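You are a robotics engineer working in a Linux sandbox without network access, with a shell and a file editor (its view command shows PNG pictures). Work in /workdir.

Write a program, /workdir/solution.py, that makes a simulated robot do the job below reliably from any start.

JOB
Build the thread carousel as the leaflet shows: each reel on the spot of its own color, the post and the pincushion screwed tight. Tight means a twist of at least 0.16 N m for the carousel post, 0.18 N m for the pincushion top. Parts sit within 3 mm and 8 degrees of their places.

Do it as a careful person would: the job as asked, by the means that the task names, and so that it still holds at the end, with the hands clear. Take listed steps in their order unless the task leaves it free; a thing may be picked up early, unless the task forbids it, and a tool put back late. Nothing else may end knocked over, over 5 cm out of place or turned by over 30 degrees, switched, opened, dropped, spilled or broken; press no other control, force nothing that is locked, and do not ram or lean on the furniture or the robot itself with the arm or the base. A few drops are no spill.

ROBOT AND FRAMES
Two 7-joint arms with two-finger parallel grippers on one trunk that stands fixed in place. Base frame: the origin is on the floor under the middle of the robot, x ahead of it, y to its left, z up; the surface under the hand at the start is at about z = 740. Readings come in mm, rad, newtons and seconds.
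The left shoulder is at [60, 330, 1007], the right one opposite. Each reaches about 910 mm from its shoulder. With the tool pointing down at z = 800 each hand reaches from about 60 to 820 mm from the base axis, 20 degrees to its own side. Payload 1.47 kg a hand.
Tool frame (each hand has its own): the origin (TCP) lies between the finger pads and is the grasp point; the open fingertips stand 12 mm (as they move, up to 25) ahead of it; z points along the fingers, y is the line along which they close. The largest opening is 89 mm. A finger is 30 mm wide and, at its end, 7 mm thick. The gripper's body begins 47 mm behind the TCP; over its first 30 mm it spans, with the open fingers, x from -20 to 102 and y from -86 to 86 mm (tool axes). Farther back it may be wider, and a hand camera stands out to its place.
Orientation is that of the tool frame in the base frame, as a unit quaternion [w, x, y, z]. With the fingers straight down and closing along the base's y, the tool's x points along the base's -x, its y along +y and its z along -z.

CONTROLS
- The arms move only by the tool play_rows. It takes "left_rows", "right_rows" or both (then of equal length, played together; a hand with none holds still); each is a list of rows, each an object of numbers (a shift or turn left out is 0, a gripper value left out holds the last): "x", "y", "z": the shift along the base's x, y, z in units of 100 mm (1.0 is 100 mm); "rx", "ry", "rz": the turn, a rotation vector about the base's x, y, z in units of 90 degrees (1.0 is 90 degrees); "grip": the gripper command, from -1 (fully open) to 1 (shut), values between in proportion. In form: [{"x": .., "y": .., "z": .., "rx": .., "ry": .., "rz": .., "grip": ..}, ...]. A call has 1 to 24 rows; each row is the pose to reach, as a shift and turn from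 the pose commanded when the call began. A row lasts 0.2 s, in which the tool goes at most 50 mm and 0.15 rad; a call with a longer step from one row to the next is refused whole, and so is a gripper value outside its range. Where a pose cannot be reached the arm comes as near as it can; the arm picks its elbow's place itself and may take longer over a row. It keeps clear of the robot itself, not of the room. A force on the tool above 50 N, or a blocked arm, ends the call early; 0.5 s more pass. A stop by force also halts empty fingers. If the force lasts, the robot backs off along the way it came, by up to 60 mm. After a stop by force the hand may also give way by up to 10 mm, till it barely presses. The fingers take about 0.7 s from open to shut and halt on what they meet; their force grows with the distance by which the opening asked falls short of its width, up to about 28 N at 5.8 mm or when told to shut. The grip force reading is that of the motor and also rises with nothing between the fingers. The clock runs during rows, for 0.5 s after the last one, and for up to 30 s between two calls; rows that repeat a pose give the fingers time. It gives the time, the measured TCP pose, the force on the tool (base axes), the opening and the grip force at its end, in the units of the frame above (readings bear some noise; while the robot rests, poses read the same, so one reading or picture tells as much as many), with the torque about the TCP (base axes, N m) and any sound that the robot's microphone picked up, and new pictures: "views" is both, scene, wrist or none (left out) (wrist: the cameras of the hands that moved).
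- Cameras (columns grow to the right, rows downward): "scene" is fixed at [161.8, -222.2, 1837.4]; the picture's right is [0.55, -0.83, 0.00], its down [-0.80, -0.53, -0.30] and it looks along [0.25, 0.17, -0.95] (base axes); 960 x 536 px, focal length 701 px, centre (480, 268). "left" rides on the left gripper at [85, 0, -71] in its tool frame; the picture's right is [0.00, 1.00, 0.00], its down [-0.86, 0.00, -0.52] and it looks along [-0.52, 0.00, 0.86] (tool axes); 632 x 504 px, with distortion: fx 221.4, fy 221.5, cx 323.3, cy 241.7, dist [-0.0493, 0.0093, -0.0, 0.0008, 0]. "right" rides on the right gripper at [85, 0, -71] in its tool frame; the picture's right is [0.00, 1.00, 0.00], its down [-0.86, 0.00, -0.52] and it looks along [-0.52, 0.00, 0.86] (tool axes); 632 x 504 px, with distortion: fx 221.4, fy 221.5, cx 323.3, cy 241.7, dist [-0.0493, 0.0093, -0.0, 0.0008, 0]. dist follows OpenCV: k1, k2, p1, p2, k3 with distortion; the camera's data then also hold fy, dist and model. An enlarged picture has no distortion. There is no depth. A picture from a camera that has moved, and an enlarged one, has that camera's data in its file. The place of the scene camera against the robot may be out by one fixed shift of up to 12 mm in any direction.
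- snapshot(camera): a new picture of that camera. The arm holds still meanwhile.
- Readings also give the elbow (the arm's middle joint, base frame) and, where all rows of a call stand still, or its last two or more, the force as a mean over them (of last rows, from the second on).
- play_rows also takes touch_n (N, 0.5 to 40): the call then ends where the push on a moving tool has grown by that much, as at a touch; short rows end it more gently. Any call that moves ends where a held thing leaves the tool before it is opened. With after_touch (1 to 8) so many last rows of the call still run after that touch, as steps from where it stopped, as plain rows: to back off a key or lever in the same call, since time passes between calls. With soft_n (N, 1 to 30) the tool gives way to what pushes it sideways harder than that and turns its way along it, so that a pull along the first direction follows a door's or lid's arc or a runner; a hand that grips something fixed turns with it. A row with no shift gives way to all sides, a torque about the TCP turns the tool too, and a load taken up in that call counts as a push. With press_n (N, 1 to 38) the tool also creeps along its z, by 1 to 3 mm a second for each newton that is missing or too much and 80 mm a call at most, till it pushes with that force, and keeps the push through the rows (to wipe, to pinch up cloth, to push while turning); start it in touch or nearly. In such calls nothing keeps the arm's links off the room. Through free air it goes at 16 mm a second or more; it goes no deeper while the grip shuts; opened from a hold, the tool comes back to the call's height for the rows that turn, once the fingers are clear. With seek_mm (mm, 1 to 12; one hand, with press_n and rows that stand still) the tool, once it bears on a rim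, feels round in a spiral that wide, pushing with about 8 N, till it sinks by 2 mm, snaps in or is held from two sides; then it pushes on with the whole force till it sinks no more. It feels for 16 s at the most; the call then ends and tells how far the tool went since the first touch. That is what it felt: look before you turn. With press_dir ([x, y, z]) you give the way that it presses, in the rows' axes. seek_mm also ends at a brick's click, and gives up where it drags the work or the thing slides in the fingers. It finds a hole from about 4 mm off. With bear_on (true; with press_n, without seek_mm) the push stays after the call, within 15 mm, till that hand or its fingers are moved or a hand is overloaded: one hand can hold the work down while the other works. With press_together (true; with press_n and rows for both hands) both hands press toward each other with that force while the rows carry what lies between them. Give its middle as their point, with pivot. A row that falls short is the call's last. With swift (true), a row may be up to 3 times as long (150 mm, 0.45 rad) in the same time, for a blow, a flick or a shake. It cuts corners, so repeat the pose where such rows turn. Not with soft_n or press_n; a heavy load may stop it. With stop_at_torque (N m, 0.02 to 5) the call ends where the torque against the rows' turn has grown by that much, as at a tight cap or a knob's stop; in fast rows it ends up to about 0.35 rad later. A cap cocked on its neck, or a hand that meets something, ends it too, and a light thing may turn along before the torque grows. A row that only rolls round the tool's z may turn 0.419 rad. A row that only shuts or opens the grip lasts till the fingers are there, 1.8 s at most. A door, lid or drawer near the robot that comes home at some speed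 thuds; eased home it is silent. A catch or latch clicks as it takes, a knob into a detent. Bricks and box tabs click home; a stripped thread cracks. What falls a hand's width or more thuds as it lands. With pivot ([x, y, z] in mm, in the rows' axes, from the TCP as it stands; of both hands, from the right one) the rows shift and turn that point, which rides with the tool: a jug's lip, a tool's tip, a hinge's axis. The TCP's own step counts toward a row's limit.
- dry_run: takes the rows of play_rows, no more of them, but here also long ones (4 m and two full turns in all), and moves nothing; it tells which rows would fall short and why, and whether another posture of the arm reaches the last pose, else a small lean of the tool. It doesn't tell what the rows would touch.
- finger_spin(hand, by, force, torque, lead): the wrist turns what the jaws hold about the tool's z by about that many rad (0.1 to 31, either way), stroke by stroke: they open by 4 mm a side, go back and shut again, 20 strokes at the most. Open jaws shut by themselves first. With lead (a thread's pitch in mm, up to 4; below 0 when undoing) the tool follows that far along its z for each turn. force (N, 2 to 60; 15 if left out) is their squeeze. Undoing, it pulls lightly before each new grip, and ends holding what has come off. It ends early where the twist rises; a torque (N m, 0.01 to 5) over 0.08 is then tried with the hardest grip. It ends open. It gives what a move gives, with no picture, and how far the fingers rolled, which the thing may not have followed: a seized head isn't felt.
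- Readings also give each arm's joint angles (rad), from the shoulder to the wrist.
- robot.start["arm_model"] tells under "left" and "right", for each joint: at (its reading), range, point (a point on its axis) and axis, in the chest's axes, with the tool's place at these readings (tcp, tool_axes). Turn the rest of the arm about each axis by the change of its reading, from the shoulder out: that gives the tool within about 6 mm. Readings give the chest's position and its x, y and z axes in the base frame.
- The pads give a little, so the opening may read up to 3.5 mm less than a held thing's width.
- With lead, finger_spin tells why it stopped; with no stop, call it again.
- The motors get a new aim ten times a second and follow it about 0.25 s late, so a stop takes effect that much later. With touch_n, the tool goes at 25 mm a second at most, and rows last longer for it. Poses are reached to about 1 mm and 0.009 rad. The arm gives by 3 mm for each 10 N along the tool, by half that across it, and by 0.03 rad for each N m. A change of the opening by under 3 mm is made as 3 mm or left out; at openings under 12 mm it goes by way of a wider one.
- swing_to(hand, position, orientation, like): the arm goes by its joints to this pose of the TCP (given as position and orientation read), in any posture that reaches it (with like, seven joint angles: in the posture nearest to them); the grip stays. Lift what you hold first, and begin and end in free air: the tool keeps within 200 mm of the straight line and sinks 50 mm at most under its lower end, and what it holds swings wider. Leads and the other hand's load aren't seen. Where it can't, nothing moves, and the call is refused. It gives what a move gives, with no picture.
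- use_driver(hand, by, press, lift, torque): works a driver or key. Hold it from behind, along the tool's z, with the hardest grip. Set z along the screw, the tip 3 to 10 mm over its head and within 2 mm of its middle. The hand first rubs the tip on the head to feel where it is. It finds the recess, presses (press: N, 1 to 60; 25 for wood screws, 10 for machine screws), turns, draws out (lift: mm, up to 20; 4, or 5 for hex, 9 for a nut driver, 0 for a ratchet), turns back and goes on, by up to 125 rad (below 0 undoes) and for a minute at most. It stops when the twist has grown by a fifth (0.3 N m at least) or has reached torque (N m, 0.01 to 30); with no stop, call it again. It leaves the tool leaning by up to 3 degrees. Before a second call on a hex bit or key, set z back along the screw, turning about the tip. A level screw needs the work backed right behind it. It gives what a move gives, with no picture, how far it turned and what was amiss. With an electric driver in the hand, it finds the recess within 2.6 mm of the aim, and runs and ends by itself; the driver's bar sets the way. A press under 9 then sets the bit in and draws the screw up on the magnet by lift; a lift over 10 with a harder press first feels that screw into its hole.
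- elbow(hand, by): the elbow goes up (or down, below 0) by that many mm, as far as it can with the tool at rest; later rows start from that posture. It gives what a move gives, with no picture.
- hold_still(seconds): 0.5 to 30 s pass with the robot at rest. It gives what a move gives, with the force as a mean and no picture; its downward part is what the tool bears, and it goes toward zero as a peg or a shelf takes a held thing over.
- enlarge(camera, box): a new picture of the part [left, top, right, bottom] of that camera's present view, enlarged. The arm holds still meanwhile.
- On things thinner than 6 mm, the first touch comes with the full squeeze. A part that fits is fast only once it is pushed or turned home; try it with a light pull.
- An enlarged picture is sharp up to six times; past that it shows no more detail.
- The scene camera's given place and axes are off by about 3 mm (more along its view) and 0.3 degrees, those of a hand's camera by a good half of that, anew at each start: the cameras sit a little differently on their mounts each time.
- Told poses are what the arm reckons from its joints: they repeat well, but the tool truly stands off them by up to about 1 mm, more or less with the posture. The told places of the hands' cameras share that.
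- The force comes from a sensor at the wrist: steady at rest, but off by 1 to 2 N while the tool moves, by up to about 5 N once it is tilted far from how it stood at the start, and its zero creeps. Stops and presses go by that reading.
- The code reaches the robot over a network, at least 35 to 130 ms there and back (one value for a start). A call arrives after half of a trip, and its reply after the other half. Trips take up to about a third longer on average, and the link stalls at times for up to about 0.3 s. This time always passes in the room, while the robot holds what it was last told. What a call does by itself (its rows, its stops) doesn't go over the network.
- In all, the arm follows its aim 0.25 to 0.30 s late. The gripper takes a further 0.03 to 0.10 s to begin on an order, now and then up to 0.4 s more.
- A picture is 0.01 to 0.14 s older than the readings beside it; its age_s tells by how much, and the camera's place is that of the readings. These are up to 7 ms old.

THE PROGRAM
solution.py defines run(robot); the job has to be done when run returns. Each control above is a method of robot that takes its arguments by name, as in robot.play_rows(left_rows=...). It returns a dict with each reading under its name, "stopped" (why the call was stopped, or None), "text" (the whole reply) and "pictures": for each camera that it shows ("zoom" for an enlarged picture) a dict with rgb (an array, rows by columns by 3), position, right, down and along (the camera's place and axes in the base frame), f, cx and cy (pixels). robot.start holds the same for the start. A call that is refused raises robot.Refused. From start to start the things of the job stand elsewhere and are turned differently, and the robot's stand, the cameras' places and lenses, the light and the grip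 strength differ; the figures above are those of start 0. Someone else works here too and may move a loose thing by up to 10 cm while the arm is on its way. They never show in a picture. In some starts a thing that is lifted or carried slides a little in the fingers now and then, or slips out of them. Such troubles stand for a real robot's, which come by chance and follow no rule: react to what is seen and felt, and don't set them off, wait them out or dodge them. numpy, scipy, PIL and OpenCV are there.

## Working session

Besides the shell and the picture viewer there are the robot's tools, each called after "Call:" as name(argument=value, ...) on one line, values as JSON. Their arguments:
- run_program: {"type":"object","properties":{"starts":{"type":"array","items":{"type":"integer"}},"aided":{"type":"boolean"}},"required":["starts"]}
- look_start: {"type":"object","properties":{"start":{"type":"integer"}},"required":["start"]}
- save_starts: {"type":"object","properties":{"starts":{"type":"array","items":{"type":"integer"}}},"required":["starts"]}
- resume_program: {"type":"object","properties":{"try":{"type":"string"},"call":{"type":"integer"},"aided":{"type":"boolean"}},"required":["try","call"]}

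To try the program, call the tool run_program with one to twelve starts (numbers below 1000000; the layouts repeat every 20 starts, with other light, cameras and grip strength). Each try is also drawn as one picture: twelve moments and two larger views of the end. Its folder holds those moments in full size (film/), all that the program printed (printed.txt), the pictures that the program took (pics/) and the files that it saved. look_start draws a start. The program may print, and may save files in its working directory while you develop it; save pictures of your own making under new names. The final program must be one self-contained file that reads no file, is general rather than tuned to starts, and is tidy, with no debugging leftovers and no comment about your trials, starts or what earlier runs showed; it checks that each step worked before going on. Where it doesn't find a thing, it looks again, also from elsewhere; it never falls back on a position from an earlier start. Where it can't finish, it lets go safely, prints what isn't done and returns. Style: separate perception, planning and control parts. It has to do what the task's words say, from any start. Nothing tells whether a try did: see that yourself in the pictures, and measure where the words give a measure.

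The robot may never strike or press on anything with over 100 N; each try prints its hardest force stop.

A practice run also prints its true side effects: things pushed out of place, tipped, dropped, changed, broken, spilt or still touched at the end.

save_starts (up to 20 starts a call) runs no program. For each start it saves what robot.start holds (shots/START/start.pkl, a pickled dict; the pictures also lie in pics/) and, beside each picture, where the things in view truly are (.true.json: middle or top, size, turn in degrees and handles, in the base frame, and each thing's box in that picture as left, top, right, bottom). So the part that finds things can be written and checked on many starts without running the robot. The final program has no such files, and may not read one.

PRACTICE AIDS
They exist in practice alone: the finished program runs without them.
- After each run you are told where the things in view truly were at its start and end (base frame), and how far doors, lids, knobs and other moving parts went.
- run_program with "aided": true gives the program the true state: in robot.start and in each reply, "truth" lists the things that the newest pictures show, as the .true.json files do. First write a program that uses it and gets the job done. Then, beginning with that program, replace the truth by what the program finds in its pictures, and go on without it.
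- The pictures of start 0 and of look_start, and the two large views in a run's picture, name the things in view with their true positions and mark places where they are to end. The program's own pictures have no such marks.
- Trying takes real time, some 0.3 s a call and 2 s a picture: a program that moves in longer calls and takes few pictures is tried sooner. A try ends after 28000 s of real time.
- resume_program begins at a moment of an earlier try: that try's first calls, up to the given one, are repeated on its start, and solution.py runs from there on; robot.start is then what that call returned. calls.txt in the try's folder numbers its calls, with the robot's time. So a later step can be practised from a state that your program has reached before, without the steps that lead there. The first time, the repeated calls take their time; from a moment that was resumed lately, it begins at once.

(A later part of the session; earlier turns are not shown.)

```bash
cd /workdir && ls && cat dev/build.sh && wc -l src/*
```

```text
__pycache__
dev
pics
runs
shots
solution.py
src
start0
tmp
#!/bin/bash
# build.sh [extra files...] : dev build with hooks;  build.sh final : clean build
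cd /workdir
if [ "$1" = final ]; then cat src/*.py > solution.py; else cat src/*.py "$@" dev/hooks.py > solution.py; fi
python -m py_compile solution.py && wc -l solution.py
    13 src/00_head.py
    85 src/10_geometry.py
   109 src/15_shapes.py
   210 src/20_parts.py
   253 src/30_vision.py
   180 src/40_finding.py
   177 src/45_bench.py
   117 src/50_stance.py
   182 src/55_plan.py
   157 src/60_arm.py
   408 src/70_skills.py
   165 src/80_job.py
  2056 total
```

```bash
cd /workdir && cat src/80_job*
```

```text
# =============================================================================
# The job
# =============================================================================

ATTEMPTS = 5


class Job:
    def __init__(self, robot):
        self.bench = Bench()
        self.hands = [Hand(robot, side, self.bench) for side in ("left", "right")]
        self.steps, self.unable = [], []

    def engage(self, hand):
        """Gets the other arm out of the way, and this one into its usual posture."""
        for other in self.hands:
            if other is not hand:
                other.park()
        if abs(hand.arm.read("joint angles")[2]) > 1.3:
            log(" posture", hand.arm.read("joint angles"))
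            hand.park()
            hand.wake()
        return hand

    def handiest(self, *places):
        """The hands, first the one on whose side the places lie."""
        return sorted(self.hands, key=lambda hand: -hand.sign * sum(place[1] for place in places))

    def at_work(self):
        """The hand that is over the table, or else the one that is nearer to the carousel."""
        return self.engage(min(self.handiest(self.bench.first(BASE).middle), key=lambda hand: hand.parked))

    def review(self):
        """Looks over the whole table; from other places as well, as long as a part is missing."""
        for shift in SURVEY_SHIFTS:
            views = [view for hand in self.hands for view in self.engage(hand).survey(shift)]
            before = list(self.bench.things)
            if shift is SURVEY_SHIFTS[0]:
                self.bench.forget_loose_parts()
            self.bench.take_stock(views)
            log("stock", [k.name for k in self.bench.missing()], views[0].name)
            log([(str(t), t.middle.round().tolist(), round(lean(t.pose) / DEG), round(float(t.quality), 2)) for t in self.bench.things
                 if not t.carrier and not any(o.kind is t.kind and np.linalg.norm(o.middle - t.middle) < 8 for o in before)])
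            if self.bench.complete:
                return

    def persist(self, action):
        """Does an action. After a trouble it frees the hands, looks over the table anew and tries again."""
        for attempt in range(1, ATTEMPTS + 1):
            try:
                if attempt > 1:
                    for hand in sorted(self.hands, key=lambda hand: hand.parked):
                        hand.withdraw()
                    self.review()
                return action()
            except Trouble as trouble:
                print(f"TROUBLE: {trouble}.")
        raise Trouble(f"{ATTEMPTS} attempts have failed")

    def prepare(self):
        if not self.bench.things:
            for hand in self.hands:
                hand.wake()
            self.review()
        if not self.bench.first(BASE):
            raise Trouble("the base is not to be seen")
        for hand in self.hands[::-1]:
            self.engage(hand).calibrate()
        self.steps = leaflet_steps(self.bench.spot_colours)

    def fetch(self, step):
        """Takes the part for a step from the table, and returns the hand that holds it."""
        part = next((thing for thing in self.bench.things
                     if thing.kind is step.kind and thing.colour == step.colour and not thing.carrier), None)
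        if not part:
            raise Trouble(f"no {step} is to be seen")
        if not part.standing and not any(self.engage(hand).stand_up(part) for hand in self.handiest(part.middle)):
            raise Trouble(f"neither hand can stand the {part} up")
        seat = transform(self.bench.first(step.carrier).pose, step.place[:3, 3])
        for hand in sorted(self.handiest(part.middle, seat), key=lambda hand: hand in self.unable):
            if self.engage(hand).pick(part):
                return hand
        raise Trouble(f"neither hand can get at the {part}")

    def mount(self, step):
        """Brings a part to its place. If one hand can't reach that, the next attempt goes to the other."""
        hand, self.unable = self.fetch(step), []
        try:
            hand.mount(step)
        except OutOfReach:
            self.unable = [hand]
            raise

    def screw(self, step):
        """Screws a part that stands on its thread tight. The post's wide foot gives more twist than its collar."""
        if step.kind is POST:
            self.at_work().spin_post(step)
            twists = (self.engage(hand).tighten_post(step.part, hold)
                      for hold in (FOOT, COLLAR) for hand in self.handiest(step.part.middle))
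            twist = next((twist for twist in twists if twist is not None), 0.0)
        else:
            twist = self.at_work().screw_top(step)
        if twist < step.twist + TWIST_MARGIN / 2:
            raise Trouble(f"the {step} has taken a twist of only {twist:.2f} N m")

    def confirm(self, step):
        """Checks that the step's part is in its place, and strikes it off if it isn't."""
        if not self.at_work().sees_seated(step):
            self.bench.things.remove(step.part)
            step.part = None
        return bool(step.part)

    def do(self, step):
        checkpoint(self, step)
        if not step.part and step.kind in self.bench.missing():
            step.part = Thing(step.kind, step.place, step.colour, self.bench.first(step.carrier))
            self.bench.things.append(step.part)
            self.confirm(step)
        if step.kind is RIBBON and not step.part:
            self.at_work().square(next(step for step in self.steps if step.kind is TIER))
        if not step.part:
            self.mount(step)
        if step.twist:
            self.screw(step)
        if not self.confirm(step):
            raise Trouble(f"the {step} is not in its place")
        step.done = True

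    def build(self):
        for step in self.steps:
            if not step.done:
                self.persist(partial(self.do, step))
        hand, step = self.at_work(), next(step for step in self.steps if step.kind is TIER)
        hand.look_from(step.part, 230, 1.5)
        hand.sight(step.part)
        log("FINAL skew", step.skew / DEG)

    def finish(self):
        """Puts down whatever is still held, parks the hands, and tells what is left undone."""
        for hand in sorted(self.hands, key=lambda hand: hand.parked):
            for _ in range(ATTEMPTS):
                try:
                    hand.withdraw()
                    break
                except Trouble as trouble:
                    print(f"TROUBLE: {trouble}.")
        undone = [str(step) for step in self.steps if not step.done] if self.steps else ["the whole carousel"]
        print(f"NOT done: {', '.join(undone)}." if undone else "The carousel is built.")


def checkpoint(job, step):
    pass


def run(robot):
    job = Job(robot)
    try:
        job.persist(job.prepare)
        job.build()
    except Trouble as trouble:
        print(f"Giving up: {trouble}.")
    finally:
        job.finish()
```

```bash
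cd /workdir && dev/build.sh && cat src/70_skills*
```

```text
2134 solution.py


# =============================================================================
# Control: looking, taking and placing
# =============================================================================

SURVEY_HEIGHT = 260.0
SURVEY_STATIONS = ((440, 400), (480, 290), (480, 180), (480, 70), (480, -40))
SURVEY_SHIFTS = ((0, 0), (-100, -50), (60, -25))
SURVEY_BOXES = ((50, 35, 360, 282), (286, 35, 596, 282))
CALIBRATION_STANCES = ((-2.1, 0, 0), (-1.2, 16, 0), (-0.3, 0, 18), (0.8, -12, 0), (1.9, 0, -18))
LEANING_STANCES, PLUMB_STANCES = ((45, 0), (52, 0), (30, 1), (22, 1)), ((0, 0), (0, 1), (15, 0), (-15, 1), (-15, 0), (15, 1))
STROKE, TWIST_MARGIN, MOST_TWIST = 4.6, 0.08, 0.6


class Hand:
    """One arm at work on the bench."""

    def __init__(self, robot, side, bench):
        self.arm, self.bench = Arm(robot, side), bench
        self.linkage, self.planner = self.arm.linkage, Planner(bench, self.arm.linkage)
        self.sign, self.parked = self.linkage.sign, False
        self.load, self.held_width, self.taken_from = None, 0.0, None

    def station(self, x, y):
        return tool_pose([x, self.sign * y, self.bench.level + SURVEY_HEIGHT], self.sign * 90 * DEG)

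    def wake(self):
        self.arm.swing(self.station(340, 400))
        self.parked = True

    def park(self):
        if not self.parked:
            self.travel(self.station(340, 400 + np.clip(self.sign * self.bench.middle_line, 0, 100)))
            self.parked = True

    def travel(self, goal):
        self.parked = False
        for corner in self.planner.route(self.arm.aim, goal, self.arm.gap, self.load):
            shift, vector = difference(self.arm.aim, corner)
            if np.linalg.norm(shift) > 0.5 or np.linalg.norm(vector) > 0.005:
                self.arm.fly(corner)
                self.check_load()

    def holds(self):
        return self.arm.gap > self.held_width - 4

    def check_load(self):
        if self.load and not self.holds():
            raise Trouble(f"the {self.load} has slipped out of the {self.arm.side} hand")

    def survey(self, shift):
        """Views of this arm's side of the table."""
        views = []
        for x, y in np.add(SURVEY_STATIONS, shift):
            self.travel(self.station(x, y))
            views += [self.arm.enlarge(box) for box in SURVEY_BOXES]
        self.arm.camera.table_colour = table_colour(views, self.bench.level)
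        return views

    def look_from(self, thing, distance, roll, tilt=(0, 0, 0), margin=15.0):
        """A view of a thing from a distance, or None if the hand can't get there."""
        tool = self.planner.viewpoint(thing.middle, distance, roll, self.arm.mount, tilt)
        if tool is None or not self.arm.reaches(shifted(tool, 40 * Z), tool):
            return None
        self.travel(tool)
        return self.arm.look(thing.hull(), margin)

    def calibrate(self):
        base = self.bench.first(BASE)
        views = [self.look_from(base, 255, roll, np.array([about_x, about_y, 0]) * DEG)
                 for roll, about_x, about_y in CALIBRATION_STANCES]
        views = [view for view in views if view]
        if len(views) < 3:
            raise Trouble(f"the {self.arm.side} camera can't get round the base")
        correction, pose, misfit = calibrate(views, base.pose, self.bench.level)
        log("calibrated", self.arm.side, correction[:3, 3], rotation_vector(correction[:3, :3]) / DEG, pose[:3, 3], round(misfit, 2))
        if misfit > 0.8:
            raise Trouble(f"the {self.arm.side} camera's views of the base disagree")
        self.arm.camera.correction, base.pose = correction, pose

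    def find_again(self, thing):
        if not self.bench.settle(self.arm.look(thing.hull(), 22), thing, 10):
            raise Trouble(f"the {thing} is not where it was")

    def close_on(self, thing, grasp, gap, width):
        """Comes down on a part, to the tool pose that `grasp` gives for it after a last look, and shuts the fingers."""
        rise = self.planner.lift(grasp(), gap, thing.top)
        self.arm.open(gap)
        self.travel(shifted(grasp(), rise * Z))
        self.find_again(thing)
        if np.linalg.norm(difference(self.arm.aim, shifted(grasp(), rise * Z))[0]) > 4:
            self.arm.move(shifted(grasp(), rise * Z))
        self.descend(thing, grasp())
        self.grip(thing, width)

    def descend(self, thing, grasp):
        if not self.arm.advance(grasp, touch_n=6):
            raise Trouble(f"the fingers met something on their way to the {thing}")

    def grip(self, thing, width):
        self.arm.shut(tied=bool(thing.carrier))
        log("  grip", self.arm.gap, self.arm.read("ft_force"), self.arm.read("grasp_force"), self.arm.read("joint angles"))
        if not width * thing.kind.squeeze - 5 < self.arm.gap < width + 3:
            raise Trouble(f"the fingers have missed the {thing}")

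    def take(self, thing, grasp, gap, width):
        self.close_on(thing, grasp, gap, width)
        self.taken_from, local = thing.pose, inverse(self.arm.pose) @ thing.pose
        thing.carrier, thing.local = self.arm, shifted(local, -transform(local, thing.kind.middle)[1] * Y)
        self.load, self.held_width = thing, self.arm.gap
        self.weigh_up_load(leeway=3.0)

    def reaches(self, *tools):
        """Whether the arm can come down to each of these poses in turn."""
        return self.arm.reaches(*(shifted(tool, rise * Z) for tool in tools for rise in (60, 0, 60)))

    def pick(self, thing):
        """Takes a standing part from above. False if this hand can't get at it."""
        for yaw, tilt, gap in self.planner.grasps(thing, self.arm.aim)[:18:3]:
            if self.reaches(top_grasp(thing, yaw, tilt)):
                log(" pick", thing, self.arm.side, round(yaw / DEG), round(tilt / DEG), gap)
                self.take(thing, lambda: top_grasp(thing, yaw, tilt), gap, thing.kind.grip[0])
                return True
        return False

    def free_placing(self, thing, grasp, tip, suits=lambda pose: True):
        """A pose on a free part of the table, upright or tipped, to which the arm can bring a part from a grasp."""
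        held = inverse(grasp) @ thing.pose
        before, gap = ([], self.arm.gap) if self.load else ([grasp], thing.kind.waist[0])
        for place in self.bench.free_places(thing, thing.middle, self.sign)[:10]:
            poses = [pose for pose in (thing.kind.resting(place, tip, yaw) for yaw in YAWS) if suits(pose)]
            for pose in self.planner.placings(thing, held, poses, gap, grasp)[:6:2] if poses else ():
                if self.reaches(*before, pose @ inverse(held)):
                    return pose
        return None

    def shift_lying(self, thing, stances, tip, suits=lambda pose: True):
        """Takes a lying part by its waist and puts it down elsewhere, tipped so much. False if this hand can't."""
        for tilt, reverse, gap in self.planner.side_grasps(thing, self.arm.aim, stances):
            grasp = partial(side_grasp, thing, self.bench.level, tilt, reverse)
            goal = self.free_placing(thing, grasp(), tip, suits) if self.reaches(grasp()) else None
            if goal is not None:
                log(" shift lying", thing, self.arm.side, round(tilt / DEG), reverse, gap, goal[:3, 3], tip)
                self.take(thing, grasp, gap, thing.kind.waist[0])
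                self.set_down(goal)
                return True
        return False

    def stand_up(self, thing):
        """Stands a lying part on the table, first laying it round if the wrist can't lean over it as it lies."""
        def handy(pose):
            return abs(wrap(azimuth(pose[:3, 2]) - self.linkage.bearing(pose[:3, 3]))) < 60 * DEG

        if self.shift_lying(thing, LEANING_STANCES, 0.0):
            return True
        if not self.shift_lying(thing, PLUMB_STANCES, thing.kind.lying, handy):
            return False
        self.park()
        return self.shift_lying(thing, LEANING_STANCES, 0.0)

    def over(self, pose, rise=0.0):
        """The tool pose that holds the load so much above a pose."""
        return shifted(pose @ inverse(self.load.local), rise * Z)

    def weigh_up_load(self, leeway=1.0):
        """Looks at how the part lies in the fingers. It has slid if it is farther than the leeway from where it was."""
        load = self.load
        view = self.arm.look(load.hull(), 12).squeezed(load.kind.squeeze)
        fit = self.bench.fit_gripped(view, load)
        moved = np.linalg.norm(transform(fit.pose, load.kind.middle) - load.middle)
        axes = self.arm.pose[:3, :3]
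        log("  held", view.name, (transform(fit.pose, load.kind.middle) - load.middle) @ axes, f"{fit.edges:.2f} {fit.colours:.2f}")
        if moved > leeway or fit.edges < 0.7:
            slid = self.bench.fit_slid(view, load)
            log("   SLID" if slid.edges > fit.edges + (0.15 if moved < leeway else -0.03) else "   loose", (transform(slid.pose, load.kind.middle) - load.middle) @ axes, difference(load.pose, slid.pose)[1] @ axes / DEG, f"{slid.edges:.2f}")
            if slid.edges > fit.edges + (0.15 if moved < leeway else -0.03):
                fit = slid
        load.pose = fit.pose

    def let_go(self, pose, carrier=None):
        """Opens the fingers on the load, which is then at that pose, and lifts the hand off it."""
        load, self.load = self.load, None
        self.arm.open(self.arm.gap + RELEASE_PLAY + 2)
        load.carrier = carrier
        load.pose = pose
        self.arm.move(shifted(self.arm.aim, self.planner.lift(self.arm.aim, self.arm.gap, load.top) * Z))

    def set_down(self, pose):
        self.travel(self.over(pose, ABOVE_LOOSE_PARTS))
        self.weigh_up_load()
        self.arm.move(self.over(pose, ABOVE_LOOSE_PARTS - 4))
        if self.arm.advance(self.over(pose, 5), touch_n=5):
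            self.arm.advance(self.over(pose, -3), step=2, touch_n=3)
        log("  down", self.load.pose[:3, 3] - pose[:3, 3], (self.arm.stopped or "")[:60])
        self.check_load()
        if self.load.pose[2, 3] > pose[2, 3] + 6:
            self.bench.touched = np.vstack([self.bench.touched, transform(pose, self.load.kind.hull)])
            raise Trouble(f"something is in the way of the {self.load}")
        self.let_go(pose)

    def withdraw(self):
        """After a trouble: puts down what the hand still holds, and gets it out of the way."""
        if self.load and not self.holds():
            self.bench.things.remove(self.load)
            self.load = None
        if self.load:
            lying = lean(self.load.pose) > 45 * DEG
            goal = self.free_placing(self.load, self.arm.aim, self.load.kind.lying if lying else 0.0)
            self.set_down(self.taken_from if goal is None else goal)
        elif not self.parked:
            self.arm.open(self.arm.gap + RELEASE_PLAY)
        self.park()

    def look_over_base(self):
        """Looks at the base from well above, in case it has been dragged or turned."""
        view = self.look_from(self.bench.first(BASE), 280, self.linkage.roll(self.arm.aim), margin=45)
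        self.bench.track_base([view] if view else [])

    def sight(self, carrier):
        """Looks at where the carousel and the carrier on it stand now."""
        base = self.bench.first(BASE)
        if not self.bench.settle(self.arm.look(base.hull(), 5), base, 4):
            raise Trouble("the base is not where it was")
        if carrier is not base and not self.bench.settle(self.arm.look(carrier.hull(), 8), carrier, 3, 12 * DEG):
            raise Trouble(f"the {carrier} is not where it should be")

    def lower(self, level, feel, **options):
        """Lowers the load straight down to a level. False if it sticks, even after feeling round where that is asked."""
        for _ in range(6):
            height = self.load.pose[2, 3]
            if height < level + 0.7 or self.arm.advance(shifted(self.arm.aim, (level - height) * Z), **options):
                return True
            self.check_load()
            log("   lower", round(level, 1), self.load.pose[:3, 3], self.arm.read("ft_force"))
            if self.load.pose[2, 3] > max(height - 0.7, level + 1.5):
                if feel:
                    self.arm.play([self.arm.aim] * 2, press_n=8, seek_mm=2, press_dir=[0, 0, -1])
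                    log("   SEEK", self.load.pose[:3, 3], self.arm.read("ft_force"), self.arm.reading["time_s"], self.arm.stopped)
                if self.load.pose[2, 3] > height - 1.5:
                    return False
            elif self.load.pose[2, 3] <= level + 1.5:
                return True
        return False

    def line_up(self, step):
        """Brings the part in the hand near its peg or rod and looks at both. Returns the pose in which it is to sit."""
        load, carrier = self.load, self.bench.first(step.carrier)
        turns = np.arange(load.kind.repeats) * math.tau / load.kind.repeats if load.kind.repeats else YAWS
        poses = [carrier.pose @ step.place @ upright((0, 0, 0), turn) for turn in turns]
        pose = next((pose for pose in self.planner.placings(load, load.local, poses, self.arm.gap, self.arm.aim)[:8]
                     if self.reaches(self.over(pose, step.depth - 14))), None)
        if pose is None:
            raise OutOfReach(f"the {self.arm.side} hand can't get the {load} to its place")
        local, peg_top = inverse(carrier.pose) @ pose, pose[:3, 3] + step.depth * Z
        self.travel(self.planner.sighting(self.over(pose, step.depth + 20), load, self.arm.mount, peg_top))
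        self.sight(carrier)
        self.weigh_up_load()
        return carrier.pose @ local

    def insert(self, step, seat):
        """Lowers the part in the hand onto its peg or rod. Returns how far above its seat it has stopped."""
        load, level = self.load, seat[2, 3]
        self.arm.move(self.over(seat, step.depth + 12))
        self.arm.advance(self.over(seat, step.depth + 3), touch_n=5)
        log("  above", load.pose[:3, 3] - seat[:3, 3])
        if self.lower(level + step.depth - 4, False, step=2, touch_n=4):
            if step.twist:
                self.arm.advance(shifted(self.arm.aim, (level - load.pose[2, 3]) * Z), step=2, touch_n=4)
            else:
                self.lower(level - 0.3, step.carrier is POST, touch_n=6)
        log("  in", load.pose[:3, 3] - seat[:3, 3], self.arm.read("ft_force"), self.arm.gap, bool(self.arm.stopped))
        self.check_load()
        return load.pose[2, 3] - level

    def mount(self, step):
        """Puts the part in the hand in its place; one that is to be screwed on is left on the start of its thread."""
        carrier, part = self.bench.first(step.carrier), self.load
        for offset in (0, 0, 2, -2):
            seat = self.line_up(step)
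            short = self.insert(step, shifted(seat, offset * heading(yaw_and_tilt(self.over(seat))[0])))
            if short < min(step.depth - 5, 10):
                break
            log("  STUCK", short)
            self.arm.move(shifted(self.arm.aim, (step.depth + 20 - short) * Z))
        else:
            raise Trouble(f"the {part} sticks {short:.0f} mm above its seat")
        step.part = part
        if step.twist:
            self.arm.open(self.arm.gap + RELEASE_PLAY)
            self.load, part.carrier, part.local = None, carrier, shifted(step.place, short * Z)
        else:
            self.let_go(carrier.pose @ step.place, carrier)

    def sees_seated(self, step):
        """Whether the step's part is to be seen in its place: from here, or else from other sides."""
        part, expected = step.part, step.part.local
        for roll in (None, -1.5, 0.0, 1.5):
            if roll is not None and self.look_from(part, 220, roll):
                self.sight(self.bench.first(TIER if step.carrier is TIER else BASE))
            if (self.bench.settle(self.arm.look(part.hull(), 10), part, 4, 20 * DEG)
                    and flat_distance(part.local[:3, 3], step.place[:3, 3]) < 2):
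                return True
            log("NOT SEATED?")
            part.local = expected
        return False

    def square(self, step):
        """Turns the tier on its rod till its pegs stand where the leaflet has them."""
        tier = step.part
        for _ in range(3):
            self.look_from(tier, 210, self.linkage.roll(self.arm.aim))
            self.sight(tier)
            log("  skew", step.skew / DEG)
            if abs(step.skew) < 1.0 * DEG:
                return
            yaw, tilt, gap = next(iter(self.planner.grasps(tier, self.arm.aim)), (0, 0, 0))
            if not gap:
                break
            self.close_on(tier, lambda: top_grasp(tier, yaw, tilt), gap, TIER.grip[0])
            before = self.arm.pose
            self.arm.move(turned(self.arm.aim, -step.skew * Z, tier.middle), turn=0.03)
            self.load = tier
            self.let_go(turned(tier.pose, difference(before, self.arm.pose)[1] * Z, tier.middle), tier.carrier)
        raise Trouble("the upper tier can't be turned into line")

    def twist(self, axis):
        """The torque, in N m, with which the hand turns something clockwise about an upright axis."""
        lever = (self.arm.pose[:3, 3] - axis) / 1000
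        return self.arm.read("torque")[2] + np.cross(lever, self.arm.read("ft_force"))[2]

    def rolled(self, thing, roll):
        """The grasp from above on a standing part with that roll of the wrist, counted clockwise."""
        return top_grasp(thing, self.linkage.bearing(thing.middle) + math.pi - roll)

    def grip_for_stroke(self, part):
        """Shuts the fingers on a part that stands on its thread, the wrist rolled back for a stroke."""
        width, start = part.kind.grip[0], partial(self.rolled, part, -STROKE / 2)
        if np.linalg.norm(difference(self.arm.aim, start())[0]) > 20:
            self.close_on(part, start, width + 22, width)
        else:
            self.arm.roll(start())
            self.arm.shut(tied=True)

    def run_down(self, step, angle, play, **options):
        """Turns a part down its thread by an angle, stroke by stroke, unless a stroke is stopped."""
        part, strokes = step.part, math.ceil(angle / STROKE)
        for _ in range(strokes):
            self.grip_for_stroke(part)
            part.local = shifted(part.local, -min(PITCH * angle / strokes / math.tau, (part.local - step.place)[2, 3]) * Z)
            goal = self.rolled(part, angle / strokes - STROKE / 2)
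            ran = self.arm.advance(goal, **options) if options else self.arm.roll(goal) or True
            log("  stroke", ran, self.arm.read("position"), self.arm.gap, self.arm.read("ft_force"), self.arm.read("torque"))
            self.arm.open(self.arm.gap + play)
            if not ran:
                return

    def spin_post(self, step):
        """Spins the post down by its rod, which slips in the fingers once it is seated."""
        self.run_down(step, POST_THREAD + STROKE, RELEASE_PLAY)
        self.arm.open(COLLAR.gap)
        self.arm.move(shifted(self.arm.aim, 70 * Z))
        step.part.local = step.place

    def tighten_post(self, post, hold):
        """Turns the seated post home by a hold. Returns the twist that it took, or None if this hand can't get that hold."""
        yaw = next((yaw for yaw in self.planner.post_yaws(post, hold, self.arm.aim)
                    if self.reaches(hold.grasp(post, yaw), hold.grasp(post, yaw - sum(TIGHTENING)))), None)
        if yaw is None:
            return None
        log(" hold", self.arm.side, hold, yaw / DEG)
        self.look_over_base()
        grasp = hold.grasp(post, yaw)
        rise = self.planner.lift(grasp, hold.gap, post.top)
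        self.arm.open(hold.gap)
        self.travel(shifted(grasp, rise * Z))
        self.descend(post, grasp)
        idle, twist = self.twist(post.middle), 0.0
        self.grip(post, hold.width)
        for angle in TIGHTENING:
            if twist < MOST_TWIST:
                self.arm.turn(angle, post.middle, 0.04, press_n=8, press_dir=[0, 0, -1])
                twist = max(twist, self.twist(post.middle) - idle)
                log("  twists", angle, round(self.twist(post.middle) - idle, 2), "idle", round(idle, 2), self.arm.read("ft_force"), self.arm.read("position"))
        self.arm.open(hold.gap)
        self.arm.move(shifted(self.arm.aim, rise * Z))
        self.look_over_base()
        return twist

    def screw_top(self, step):
        """Runs the pincushion down to just short of its seat, and takes it home in brisk turns, which don't judder."""
        top = step.part
        self.run_down(step, TOP_THREAD - 1.5, 18, stop_at_torque=0.12)
        top.local = step.place
        self.grip_for_stroke(top)
        left, angle, twist = STROKE, 1.85, 0.0
        while angle < left and twist < step.twist + TWIST_MARGIN:
            self.arm.turn(angle, self.arm.aim[:3, 3], FAST_ROLL)
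            twist, left = self.twist(top.middle), left - angle
            log("  twists", angle, round(twist, 2), self.arm.read("ft_force"))
            angle = 0.7 if twist < 0.1 else 0.35
        self.arm.open(top.kind.grip[0] + 18)
        self.arm.move(shifted(self.arm.aim, 60 * Z))
        return twist


def log(*words):
    print(*words)
```

Call:
run_program(starts=[16,18,0,2,3,4], aided=true)

```text
start 16: the program ran to its end; ended at 897 s after 665 calls; force stops 0; side effects: none; picture: runs/044_start16/film.png
truly, at the start (base frame, mm): quilting thread reel middle [455.0, 270.0, 763.0], turned -127.0 degrees; quilting thread reel middle [246.0, 363.0, 763.0], turned -92.0 degrees; quilting thread reel middle [460.0, 465.0, 763.0], turned 97.0 degrees; quilting thread reel middle [241.0, 503.0, 763.0], turned -141.0 degrees; quilting thread reel middle [588.0, 387.0, 763.0], turned -88.0 degrees; quilting thread reel middle [340.0, 274.0, 763.0], turned -18.0 degrees; quilting thread reel middle [481.0, 394.0, 763.0], turned -7.0 degrees; quilting thread reel middle [383.0, 402.0, 763.0], turned -5.0 degrees; upper tier middle [482.0, -168.0, 751.0], turned 110.0 degrees; brass thimble middle [507.0, -52.0, 751.0], turned 6.0 degrees; wound bobbin middle [429.0, -58.0, 746.0], turned 164.0 degrees; wound bobbin middle [269.0, -27.0, 746.0], turned 14.0 degrees; brass thimble middle [328.0, -274.0, 751.0], turned 73.0 degrees; wound bobbin middle [588.0, -69.0, 746.0], turned -44.0 degrees; wound bobbin middle [637.0, -199.0, 746.0], turned 121.0 degrees; ribbon roll middle [306.0, -348.0, 750.0], turned 82.0 degrees
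truly, at the end (base frame, mm): quilting thread reel middle [352.0, 100.0, 787.0], turned -72.0 degrees; quilting thread reel middle [372.0, 48.0, 787.0], turned 165.0 degrees; quilting thread reel middle [425.0, 26.0, 787.0], turned 13.0 degrees; quilting thread reel middle [477.0, 49.0, 787.0], turned 87.0 degrees; quilting thread reel middle [499.0, 100.0, 787.0], turned -52.0 degrees; quilting thread reel middle [425.0, 175.0, 787.0], turned -103.0 degrees; quilting thread reel middle [373.0, 153.0, 787.0], turned -101.0 degrees; upper tier middle [425.0, 100.0, 860.0], turned 150.0 degrees; brass thimble middle [380.0, 101.0, 867.0], turned -13.0 degrees; wound bobbin middle [448.0, 139.0, 862.0], turned -173.0 degrees; wound bobbin middle [403.0, 139.0, 862.0], turned 74.0 degrees; brass thimble middle [469.0, 101.0, 867.0], turned 156.0 degrees; wound bobbin middle [403.0, 62.0, 862.0], turned -20.0 degrees; wound bobbin middle [447.0, 62.0, 862.0], turned 156.0 degrees; ribbon roll middle [425.0, 100.0, 881.0], turned 130.0 degrees; rolled tape measure middle [425.0, 100.0, 901.0], turned -1.0 degrees

start 18: the program ran to its end; ended at 941 s after 682 calls; force stops 0; side effects: none; picture: runs/044_start18/film.png
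truly, at the start (base frame, mm): quilting thread reel middle [372.0, 425.0, 763.0], turned -47.0 degrees; quilting thread reel middle [312.0, 526.0, 763.0], turned 32.0 degrees; quilting thread reel middle [557.0, 418.0, 763.0], turned -142.0 degrees; quilting thread reel middle [420.0, 502.0, 763.0], turned -61.0 degrees; quilting thread reel middle [587.0, 355.0, 763.0], turned -143.0 degrees; quilting thread reel middle [369.0, 335.0, 763.0], turned 130.0 degrees; quilting thread reel middle [559.0, 493.0, 763.0], turned -9.0 degrees; quilting thread reel middle [692.0, 516.0, 763.0], turned 29.0 degrees; upper tier middle [658.0, -162.0, 751.0], turned -176.0 degrees; brass thimble middle [349.0, -3.0, 751.0], turned 174.0 degrees; wound bobbin middle [289.0, 145.0, 746.0], turned 113.0 degrees; wound bobbin middle [327.0, 60.0, 746.0], turned -8.0 degrees; brass thimble middle [302.0, -268.0, 751.0], turned 72.0 degrees; wound bobbin middle [402.0, -29.0, 746.0], turned 160.0 degrees; wound bobbin middle [371.0, -257.0, 746.0], turned 135.0 degrees; ribbon roll middle [491.0, -189.0, 750.0], turned -127.0 degrees
truly, at the end (base frame, mm): quilting thread reel middle [401.0, 150.0, 787.0], turned -146.0 degrees; quilting thread reel middle [422.0, 98.0, 787.0], turned 88.0 degrees; quilting thread reel middle [475.0, 76.0, 787.0], turned 129.0 degrees; quilting thread reel middle [527.0, 98.0, 787.0], turned -148.0 degrees; quilting thread reel middle [549.0, 150.0, 787.0], turned -98.0 degrees; quilting thread reel middle [527.0, 202.0, 787.0], turned 79.0 degrees; quilting thread reel middle [475.0, 224.0, 787.0], turned 0.0 degrees; quilting thread reel middle [423.0, 202.0, 787.0], turned -45.0 degrees; upper tier middle [475.0, 150.0, 860.0], turned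 -150.0 degrees; brass thimble middle [431.0, 150.0, 867.0], turned -162.0 degrees; wound bobbin middle [453.0, 111.0, 862.0], turned 124.0 degrees; wound bobbin middle [453.0, 188.0, 862.0], turned 27.0 degrees; brass thimble middle [519.0, 150.0, 867.0], turned 108.0 degrees; wound bobbin middle [497.0, 188.0, 862.0], turned -175.0 degrees; wound bobbin middle [497.0, 111.0, 862.0], turned 172.0 degrees; ribbon roll middle [476.0, 150.0, 881.0], turned -91.0 degrees

start 0: the program ran to its end; ended at 887 s after 684 calls; force stops 0; side effects: none; picture: runs/044_start0/film.png
truly, at the start (base frame, mm): quilting thread reel middle [309.0, 149.0, 763.0], turned 75.0 degrees; quilting thread reel middle [318.0, 232.0, 763.0], turned -160.0 degrees; quilting thread reel middle [597.0, -3.0, 763.0], turned -96.0 degrees; quilting thread reel middle [490.0, 245.0, 763.0], turned -105.0 degrees; quilting thread reel middle [595.0, 115.0, 763.0], turned 108.0 degrees; quilting thread reel middle [419.0, 112.0, 763.0], turned 150.0 degrees; quilting thread reel middle [255.0, 326.0, 763.0], turned 91.0 degrees; quilting thread reel middle [392.0, 205.0, 763.0], turned -23.0 degrees; upper tier middle [458.0, -273.0, 751.0], turned -88.0 degrees; brass thimble middle [321.0, 86.0, 751.0], turned -130.0 degrees; wound bobbin middle [275.0, -348.0, 746.0], turned 22.0 degrees; wound bobbin middle [360.0, -287.0, 746.0], turned -101.0 degrees; brass thimble middle [511.0, 134.0, 751.0], turned 144.0 degrees; wound bobbin middle [279.0, -245.0, 746.0], turned 97.0 degrees; wound bobbin middle [586.0, -244.0, 746.0], turned -73.0 degrees; ribbon roll middle [414.0, -524.0, 750.0], turned 158.0 degrees
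truly, at the end (base frame, mm): quilting thread reel middle [350.0, -50.0, 787.0], turned -179.0 degrees; quilting thread reel middle [372.0, -102.0, 787.0], turned 155.0 degrees; quilting thread reel middle [425.0, -124.0, 787.0], turned 167.0 degrees; quilting thread reel middle [477.0, -103.0, 787.0], turned -177.0 degrees; quilting thread reel middle [499.0, -50.0, 787.0], turned -180.0 degrees; quilting thread reel middle [478.0, 2.0, 787.0], turned -169.0 degrees; quilting thread reel middle [425.0, 24.0, 787.0], turned 156.0 degrees; quilting thread reel middle [373.0, 2.0, 787.0], turned -108.0 degrees; upper tier middle [425.0, -50.0, 860.0], turned -90.0 degrees; brass thimble middle [470.0, -49.0, 867.0], turned -130.0 degrees; wound bobbin middle [447.0, -11.0, 862.0], turned 58.0 degrees; wound bobbin middle [402.0, -12.0, 862.0], turned -63.0 degrees; brass thimble middle [380.0, -50.0, 867.0], turned 120.0 degrees; wound bobbin middle [403.0, -88.0, 862.0], turned 110.0 degrees; wound bobbin middle [447.0, -88.0, 862.0], turned -48.0 degrees; ribbon roll middle [425.0, -50.0, 881.0], turned -132.0 degrees

start 2: the program ran to its end; ended at 836 s after 633 calls; force stops 0; side effects: none; picture: runs/044_start2/film.png
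truly, at the start (base frame, mm): quilting thread reel middle [657.0, 276.0, 763.0], turned 63.0 degrees; quilting thread reel middle [368.0, 492.0, 763.0], turned 54.0 degrees; quilting thread reel middle [628.0, 334.0, 763.0], turned -108.0 degrees; quilting thread reel middle [329.0, 220.0, 763.0], turned -42.0 degrees; quilting thread reel middle [615.0, 98.0, 763.0], turned -172.0 degrees; quilting thread reel middle [673.0, 423.0, 763.0], turned -163.0 degrees; quilting thread reel middle [372.0, 433.0, 763.0], turned 122.0 degrees; quilting thread reel middle [287.0, 354.0, 763.0], turned -146.0 degrees; upper tier middle [597.0, -104.0, 751.0], turned 143.0 degrees; brass thimble middle [415.0, -182.0, 751.0], turned 109.0 degrees; wound bobbin middle [439.0, -143.0, 746.0], turned 175.0 degrees; wound bobbin middle [474.0, -314.0, 746.0], turned -105.0 degrees; brass thimble middle [465.0, -253.0, 751.0], turned -20.0 degrees; wound bobbin middle [626.0, 32.0, 746.0], turned 31.0 degrees; wound bobbin middle [622.0, -304.0, 746.0], turned -64.0 degrees; ribbon roll middle [306.0, 39.0, 750.0], turned 113.0 degrees
truly, at the end (base frame, mm): quilting thread reel middle [401.0, 149.0, 787.0], turned -9.0 degrees; quilting thread reel middle [423.0, 98.0, 787.0], turned 125.0 degrees; quilting thread reel middle [475.0, 76.0, 787.0], turned -168.0 degrees; quilting thread reel middle [528.0, 97.0, 787.0], turned -90.0 degrees; quilting thread reel middle [550.0, 150.0, 787.0], turned -124.0 degrees; quilting thread reel middle [528.0, 202.0, 787.0], turned 149.0 degrees; quilting thread reel middle [475.0, 224.0, 787.0], turned 147.0 degrees; quilting thread reel middle [423.0, 202.0, 787.0], turned 130.0 degrees; upper tier middle [475.0, 150.0, 860.0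], turned 150.0 degrees; brass thimble middle [430.0, 150.0, 867.0], turned 145.0 degrees; wound bobbin middle [453.0, 111.0, 862.0], turned -162.0 degrees; wound bobbin middle [453.0, 189.0, 862.0], turned -58.0 degrees; brass thimble middle [520.0, 149.0, 867.0], turned 38.0 degrees; wound bobbin middle [498.0, 188.0, 862.0], turned 44.0 degrees; wound bobbin middle [497.0, 111.0, 862.0], turned -30.0 degrees; ribbon roll middle [475.0, 150.0, 881.0], turned 137.0 degrees

start 3: the program ran to its end; ended at 796 s after 627 calls; force stops 0; side effects: none; picture: runs/044_start3/film.png
truly, at the start (base frame, mm): quilting thread reel middle [337.0, 291.0, 763.0], turned 107.0 degrees; quilting thread reel middle [605.0, 165.0, 763.0], turned -149.0 degrees; quilting thread reel middle [458.0, 282.0, 763.0], turned 137.0 degrees; quilting thread reel middle [284.0, 179.0, 763.0], turned -78.0 degrees; quilting thread reel middle [358.0, -251.0, 763.0], turned 179.0 degrees; quilting thread reel middle [271.0, 111.0, 763.0], turned -179.0 degrees; quilting thread reel middle [532.0, 206.0, 763.0], turned 144.0 degrees; quilting thread reel middle [618.0, -62.0, 763.0], turned -177.0 degrees; upper tier middle [467.0, -320.0, 751.0], turned -83.0 degrees; brass thimble middle [237.0, 4.0, 751.0], turned 86.0 degrees; wound bobbin middle [397.0, -494.0, 746.0], turned -116.0 degrees; wound bobbin middle [410.0, -566.0, 746.0], turned 20.0 degrees; brass thimble middle [405.0, -452.0, 751.0], turned 82.0 degrees; wound bobbin middle [303.0, -279.0, 746.0], turned 82.0 degrees; wound bobbin middle [264.0, -232.0, 746.0], turned -139.0 degrees; ribbon roll middle [272.0, -441.0, 750.0], turned 42.0 degrees
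truly, at the end (base frame, mm): quilting thread reel middle [351.0, -100.0, 787.0], turned -170.0 degrees; quilting thread reel middle [372.0, -153.0, 787.0], turned 124.0 degrees; quilting thread reel middle [424.0, -174.0, 787.0], turned 54.0 degrees; quilting thread reel middle [477.0, -152.0, 787.0], turned -30.0 degrees; quilting thread reel middle [498.0, -100.0, 787.0], turned -169.0 degrees; quilting thread reel middle [477.0, -48.0, 787.0], turned -131.0 degrees; quilting thread reel middle [425.0, -26.0, 787.0], turned 108.0 degrees; quilting thread reel middle [372.0, -48.0, 787.0], turned 131.0 degrees; upper tier middle [425.0, -100.0, 860.0], turned -89.0 degrees; brass thimble middle [470.0, -101.0, 867.0], turned 61.0 degrees; wound bobbin middle [403.0, -140.0, 862.0], turned -57.0 degrees; brass thimble middle [380.0, -103.0, 867.0], turned 133.0 degrees; wound bobbin middle [446.0, -62.0, 862.0], turned 107.0 degrees; wound bobbin middle [448.0, -139.0, 862.0], turned -140.0 degrees; ribbon roll middle [425.0, -100.0, 881.0], turned 113.0 degrees; rolled tape measure middle [425.0, -100.0, 901.0], turned 77.0 degrees

start 4: the program ran to its end; ended at 872 s after 655 calls; force stops 0; side effects: none; picture: runs/044_start4/film.png
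truly, at the start (base frame, mm): quilting thread reel middle [499.0, 316.0, 763.0], turned -180.0 degrees; quilting thread reel middle [547.0, 209.0, 763.0], turned -72.0 degrees; quilting thread reel middle [277.0, 507.0, 763.0], turned 156.0 degrees; quilting thread reel middle [337.0, 295.0, 763.0], turned -33.0 degrees; quilting thread reel middle [230.0, 125.0, 763.0], turned -59.0 degrees; quilting thread reel middle [265.0, 36.0, 763.0], turned -80.0 degrees; quilting thread reel middle [354.0, 496.0, 763.0], turned -39.0 degrees; quilting thread reel middle [414.0, 385.0, 763.0], turned -36.0 degrees; upper tier middle [444.0, -193.0, 751.0], turned 103.0 degrees; brass thimble middle [254.0, -279.0, 751.0], turned -142.0 degrees; wound bobbin middle [252.0, -177.0, 746.0], turned 133.0 degrees; wound bobbin middle [288.0, 113.0, 746.0], turned 174.0 degrees; brass thimble middle [453.0, -85.0, 751.0], turned 157.0 degrees; wound bobbin middle [333.0, -246.0, 746.0], turned -141.0 degrees; wound bobbin middle [602.0, -239.0, 746.0], turned 47.0 degrees; ribbon roll middle [250.0, -375.0, 750.0], turned 138.0 degrees
truly, at the end (base frame, mm): quilting thread reel middle [351.0, 50.0, 787.0], turned -96.0 degrees; quilting thread reel middle [373.0, -2.0, 787.0], turned -156.0 degrees; quilting thread reel middle [425.0, -23.0, 787.0], turned 36.0 degrees; quilting thread reel middle [477.0, -2.0, 787.0], turned -105.0 degrees; quilting thread reel middle [499.0, 51.0, 787.0], turned -82.0 degrees; quilting thread reel middle [478.0, 102.0, 787.0], turned -44.0 degrees; quilting thread reel middle [425.0, 124.0, 787.0], turned -89.0 degrees; quilting thread reel middle [373.0, 103.0, 787.0], turned -132.0 degrees; upper tier middle [425.0, 50.0, 860.0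], turned 151.0 degrees; brass thimble middle [470.0, 51.0, 867.0], turned 136.0 degrees; wound bobbin middle [404.0, 11.0, 862.0], turned 134.0 degrees; wound bobbin middle [402.0, 88.0, 862.0], turned -149.0 degrees; brass thimble middle [381.0, 49.0, 867.0], turned 170.0 degrees; wound bobbin middle [447.0, 89.0, 862.0], turned -139.0 degrees; wound bobbin middle [448.0, 12.0, 862.0], turned 84.0 degrees; ribbon roll middle [425.0, 50.0, 881.0], turned -122.0 degrees
```

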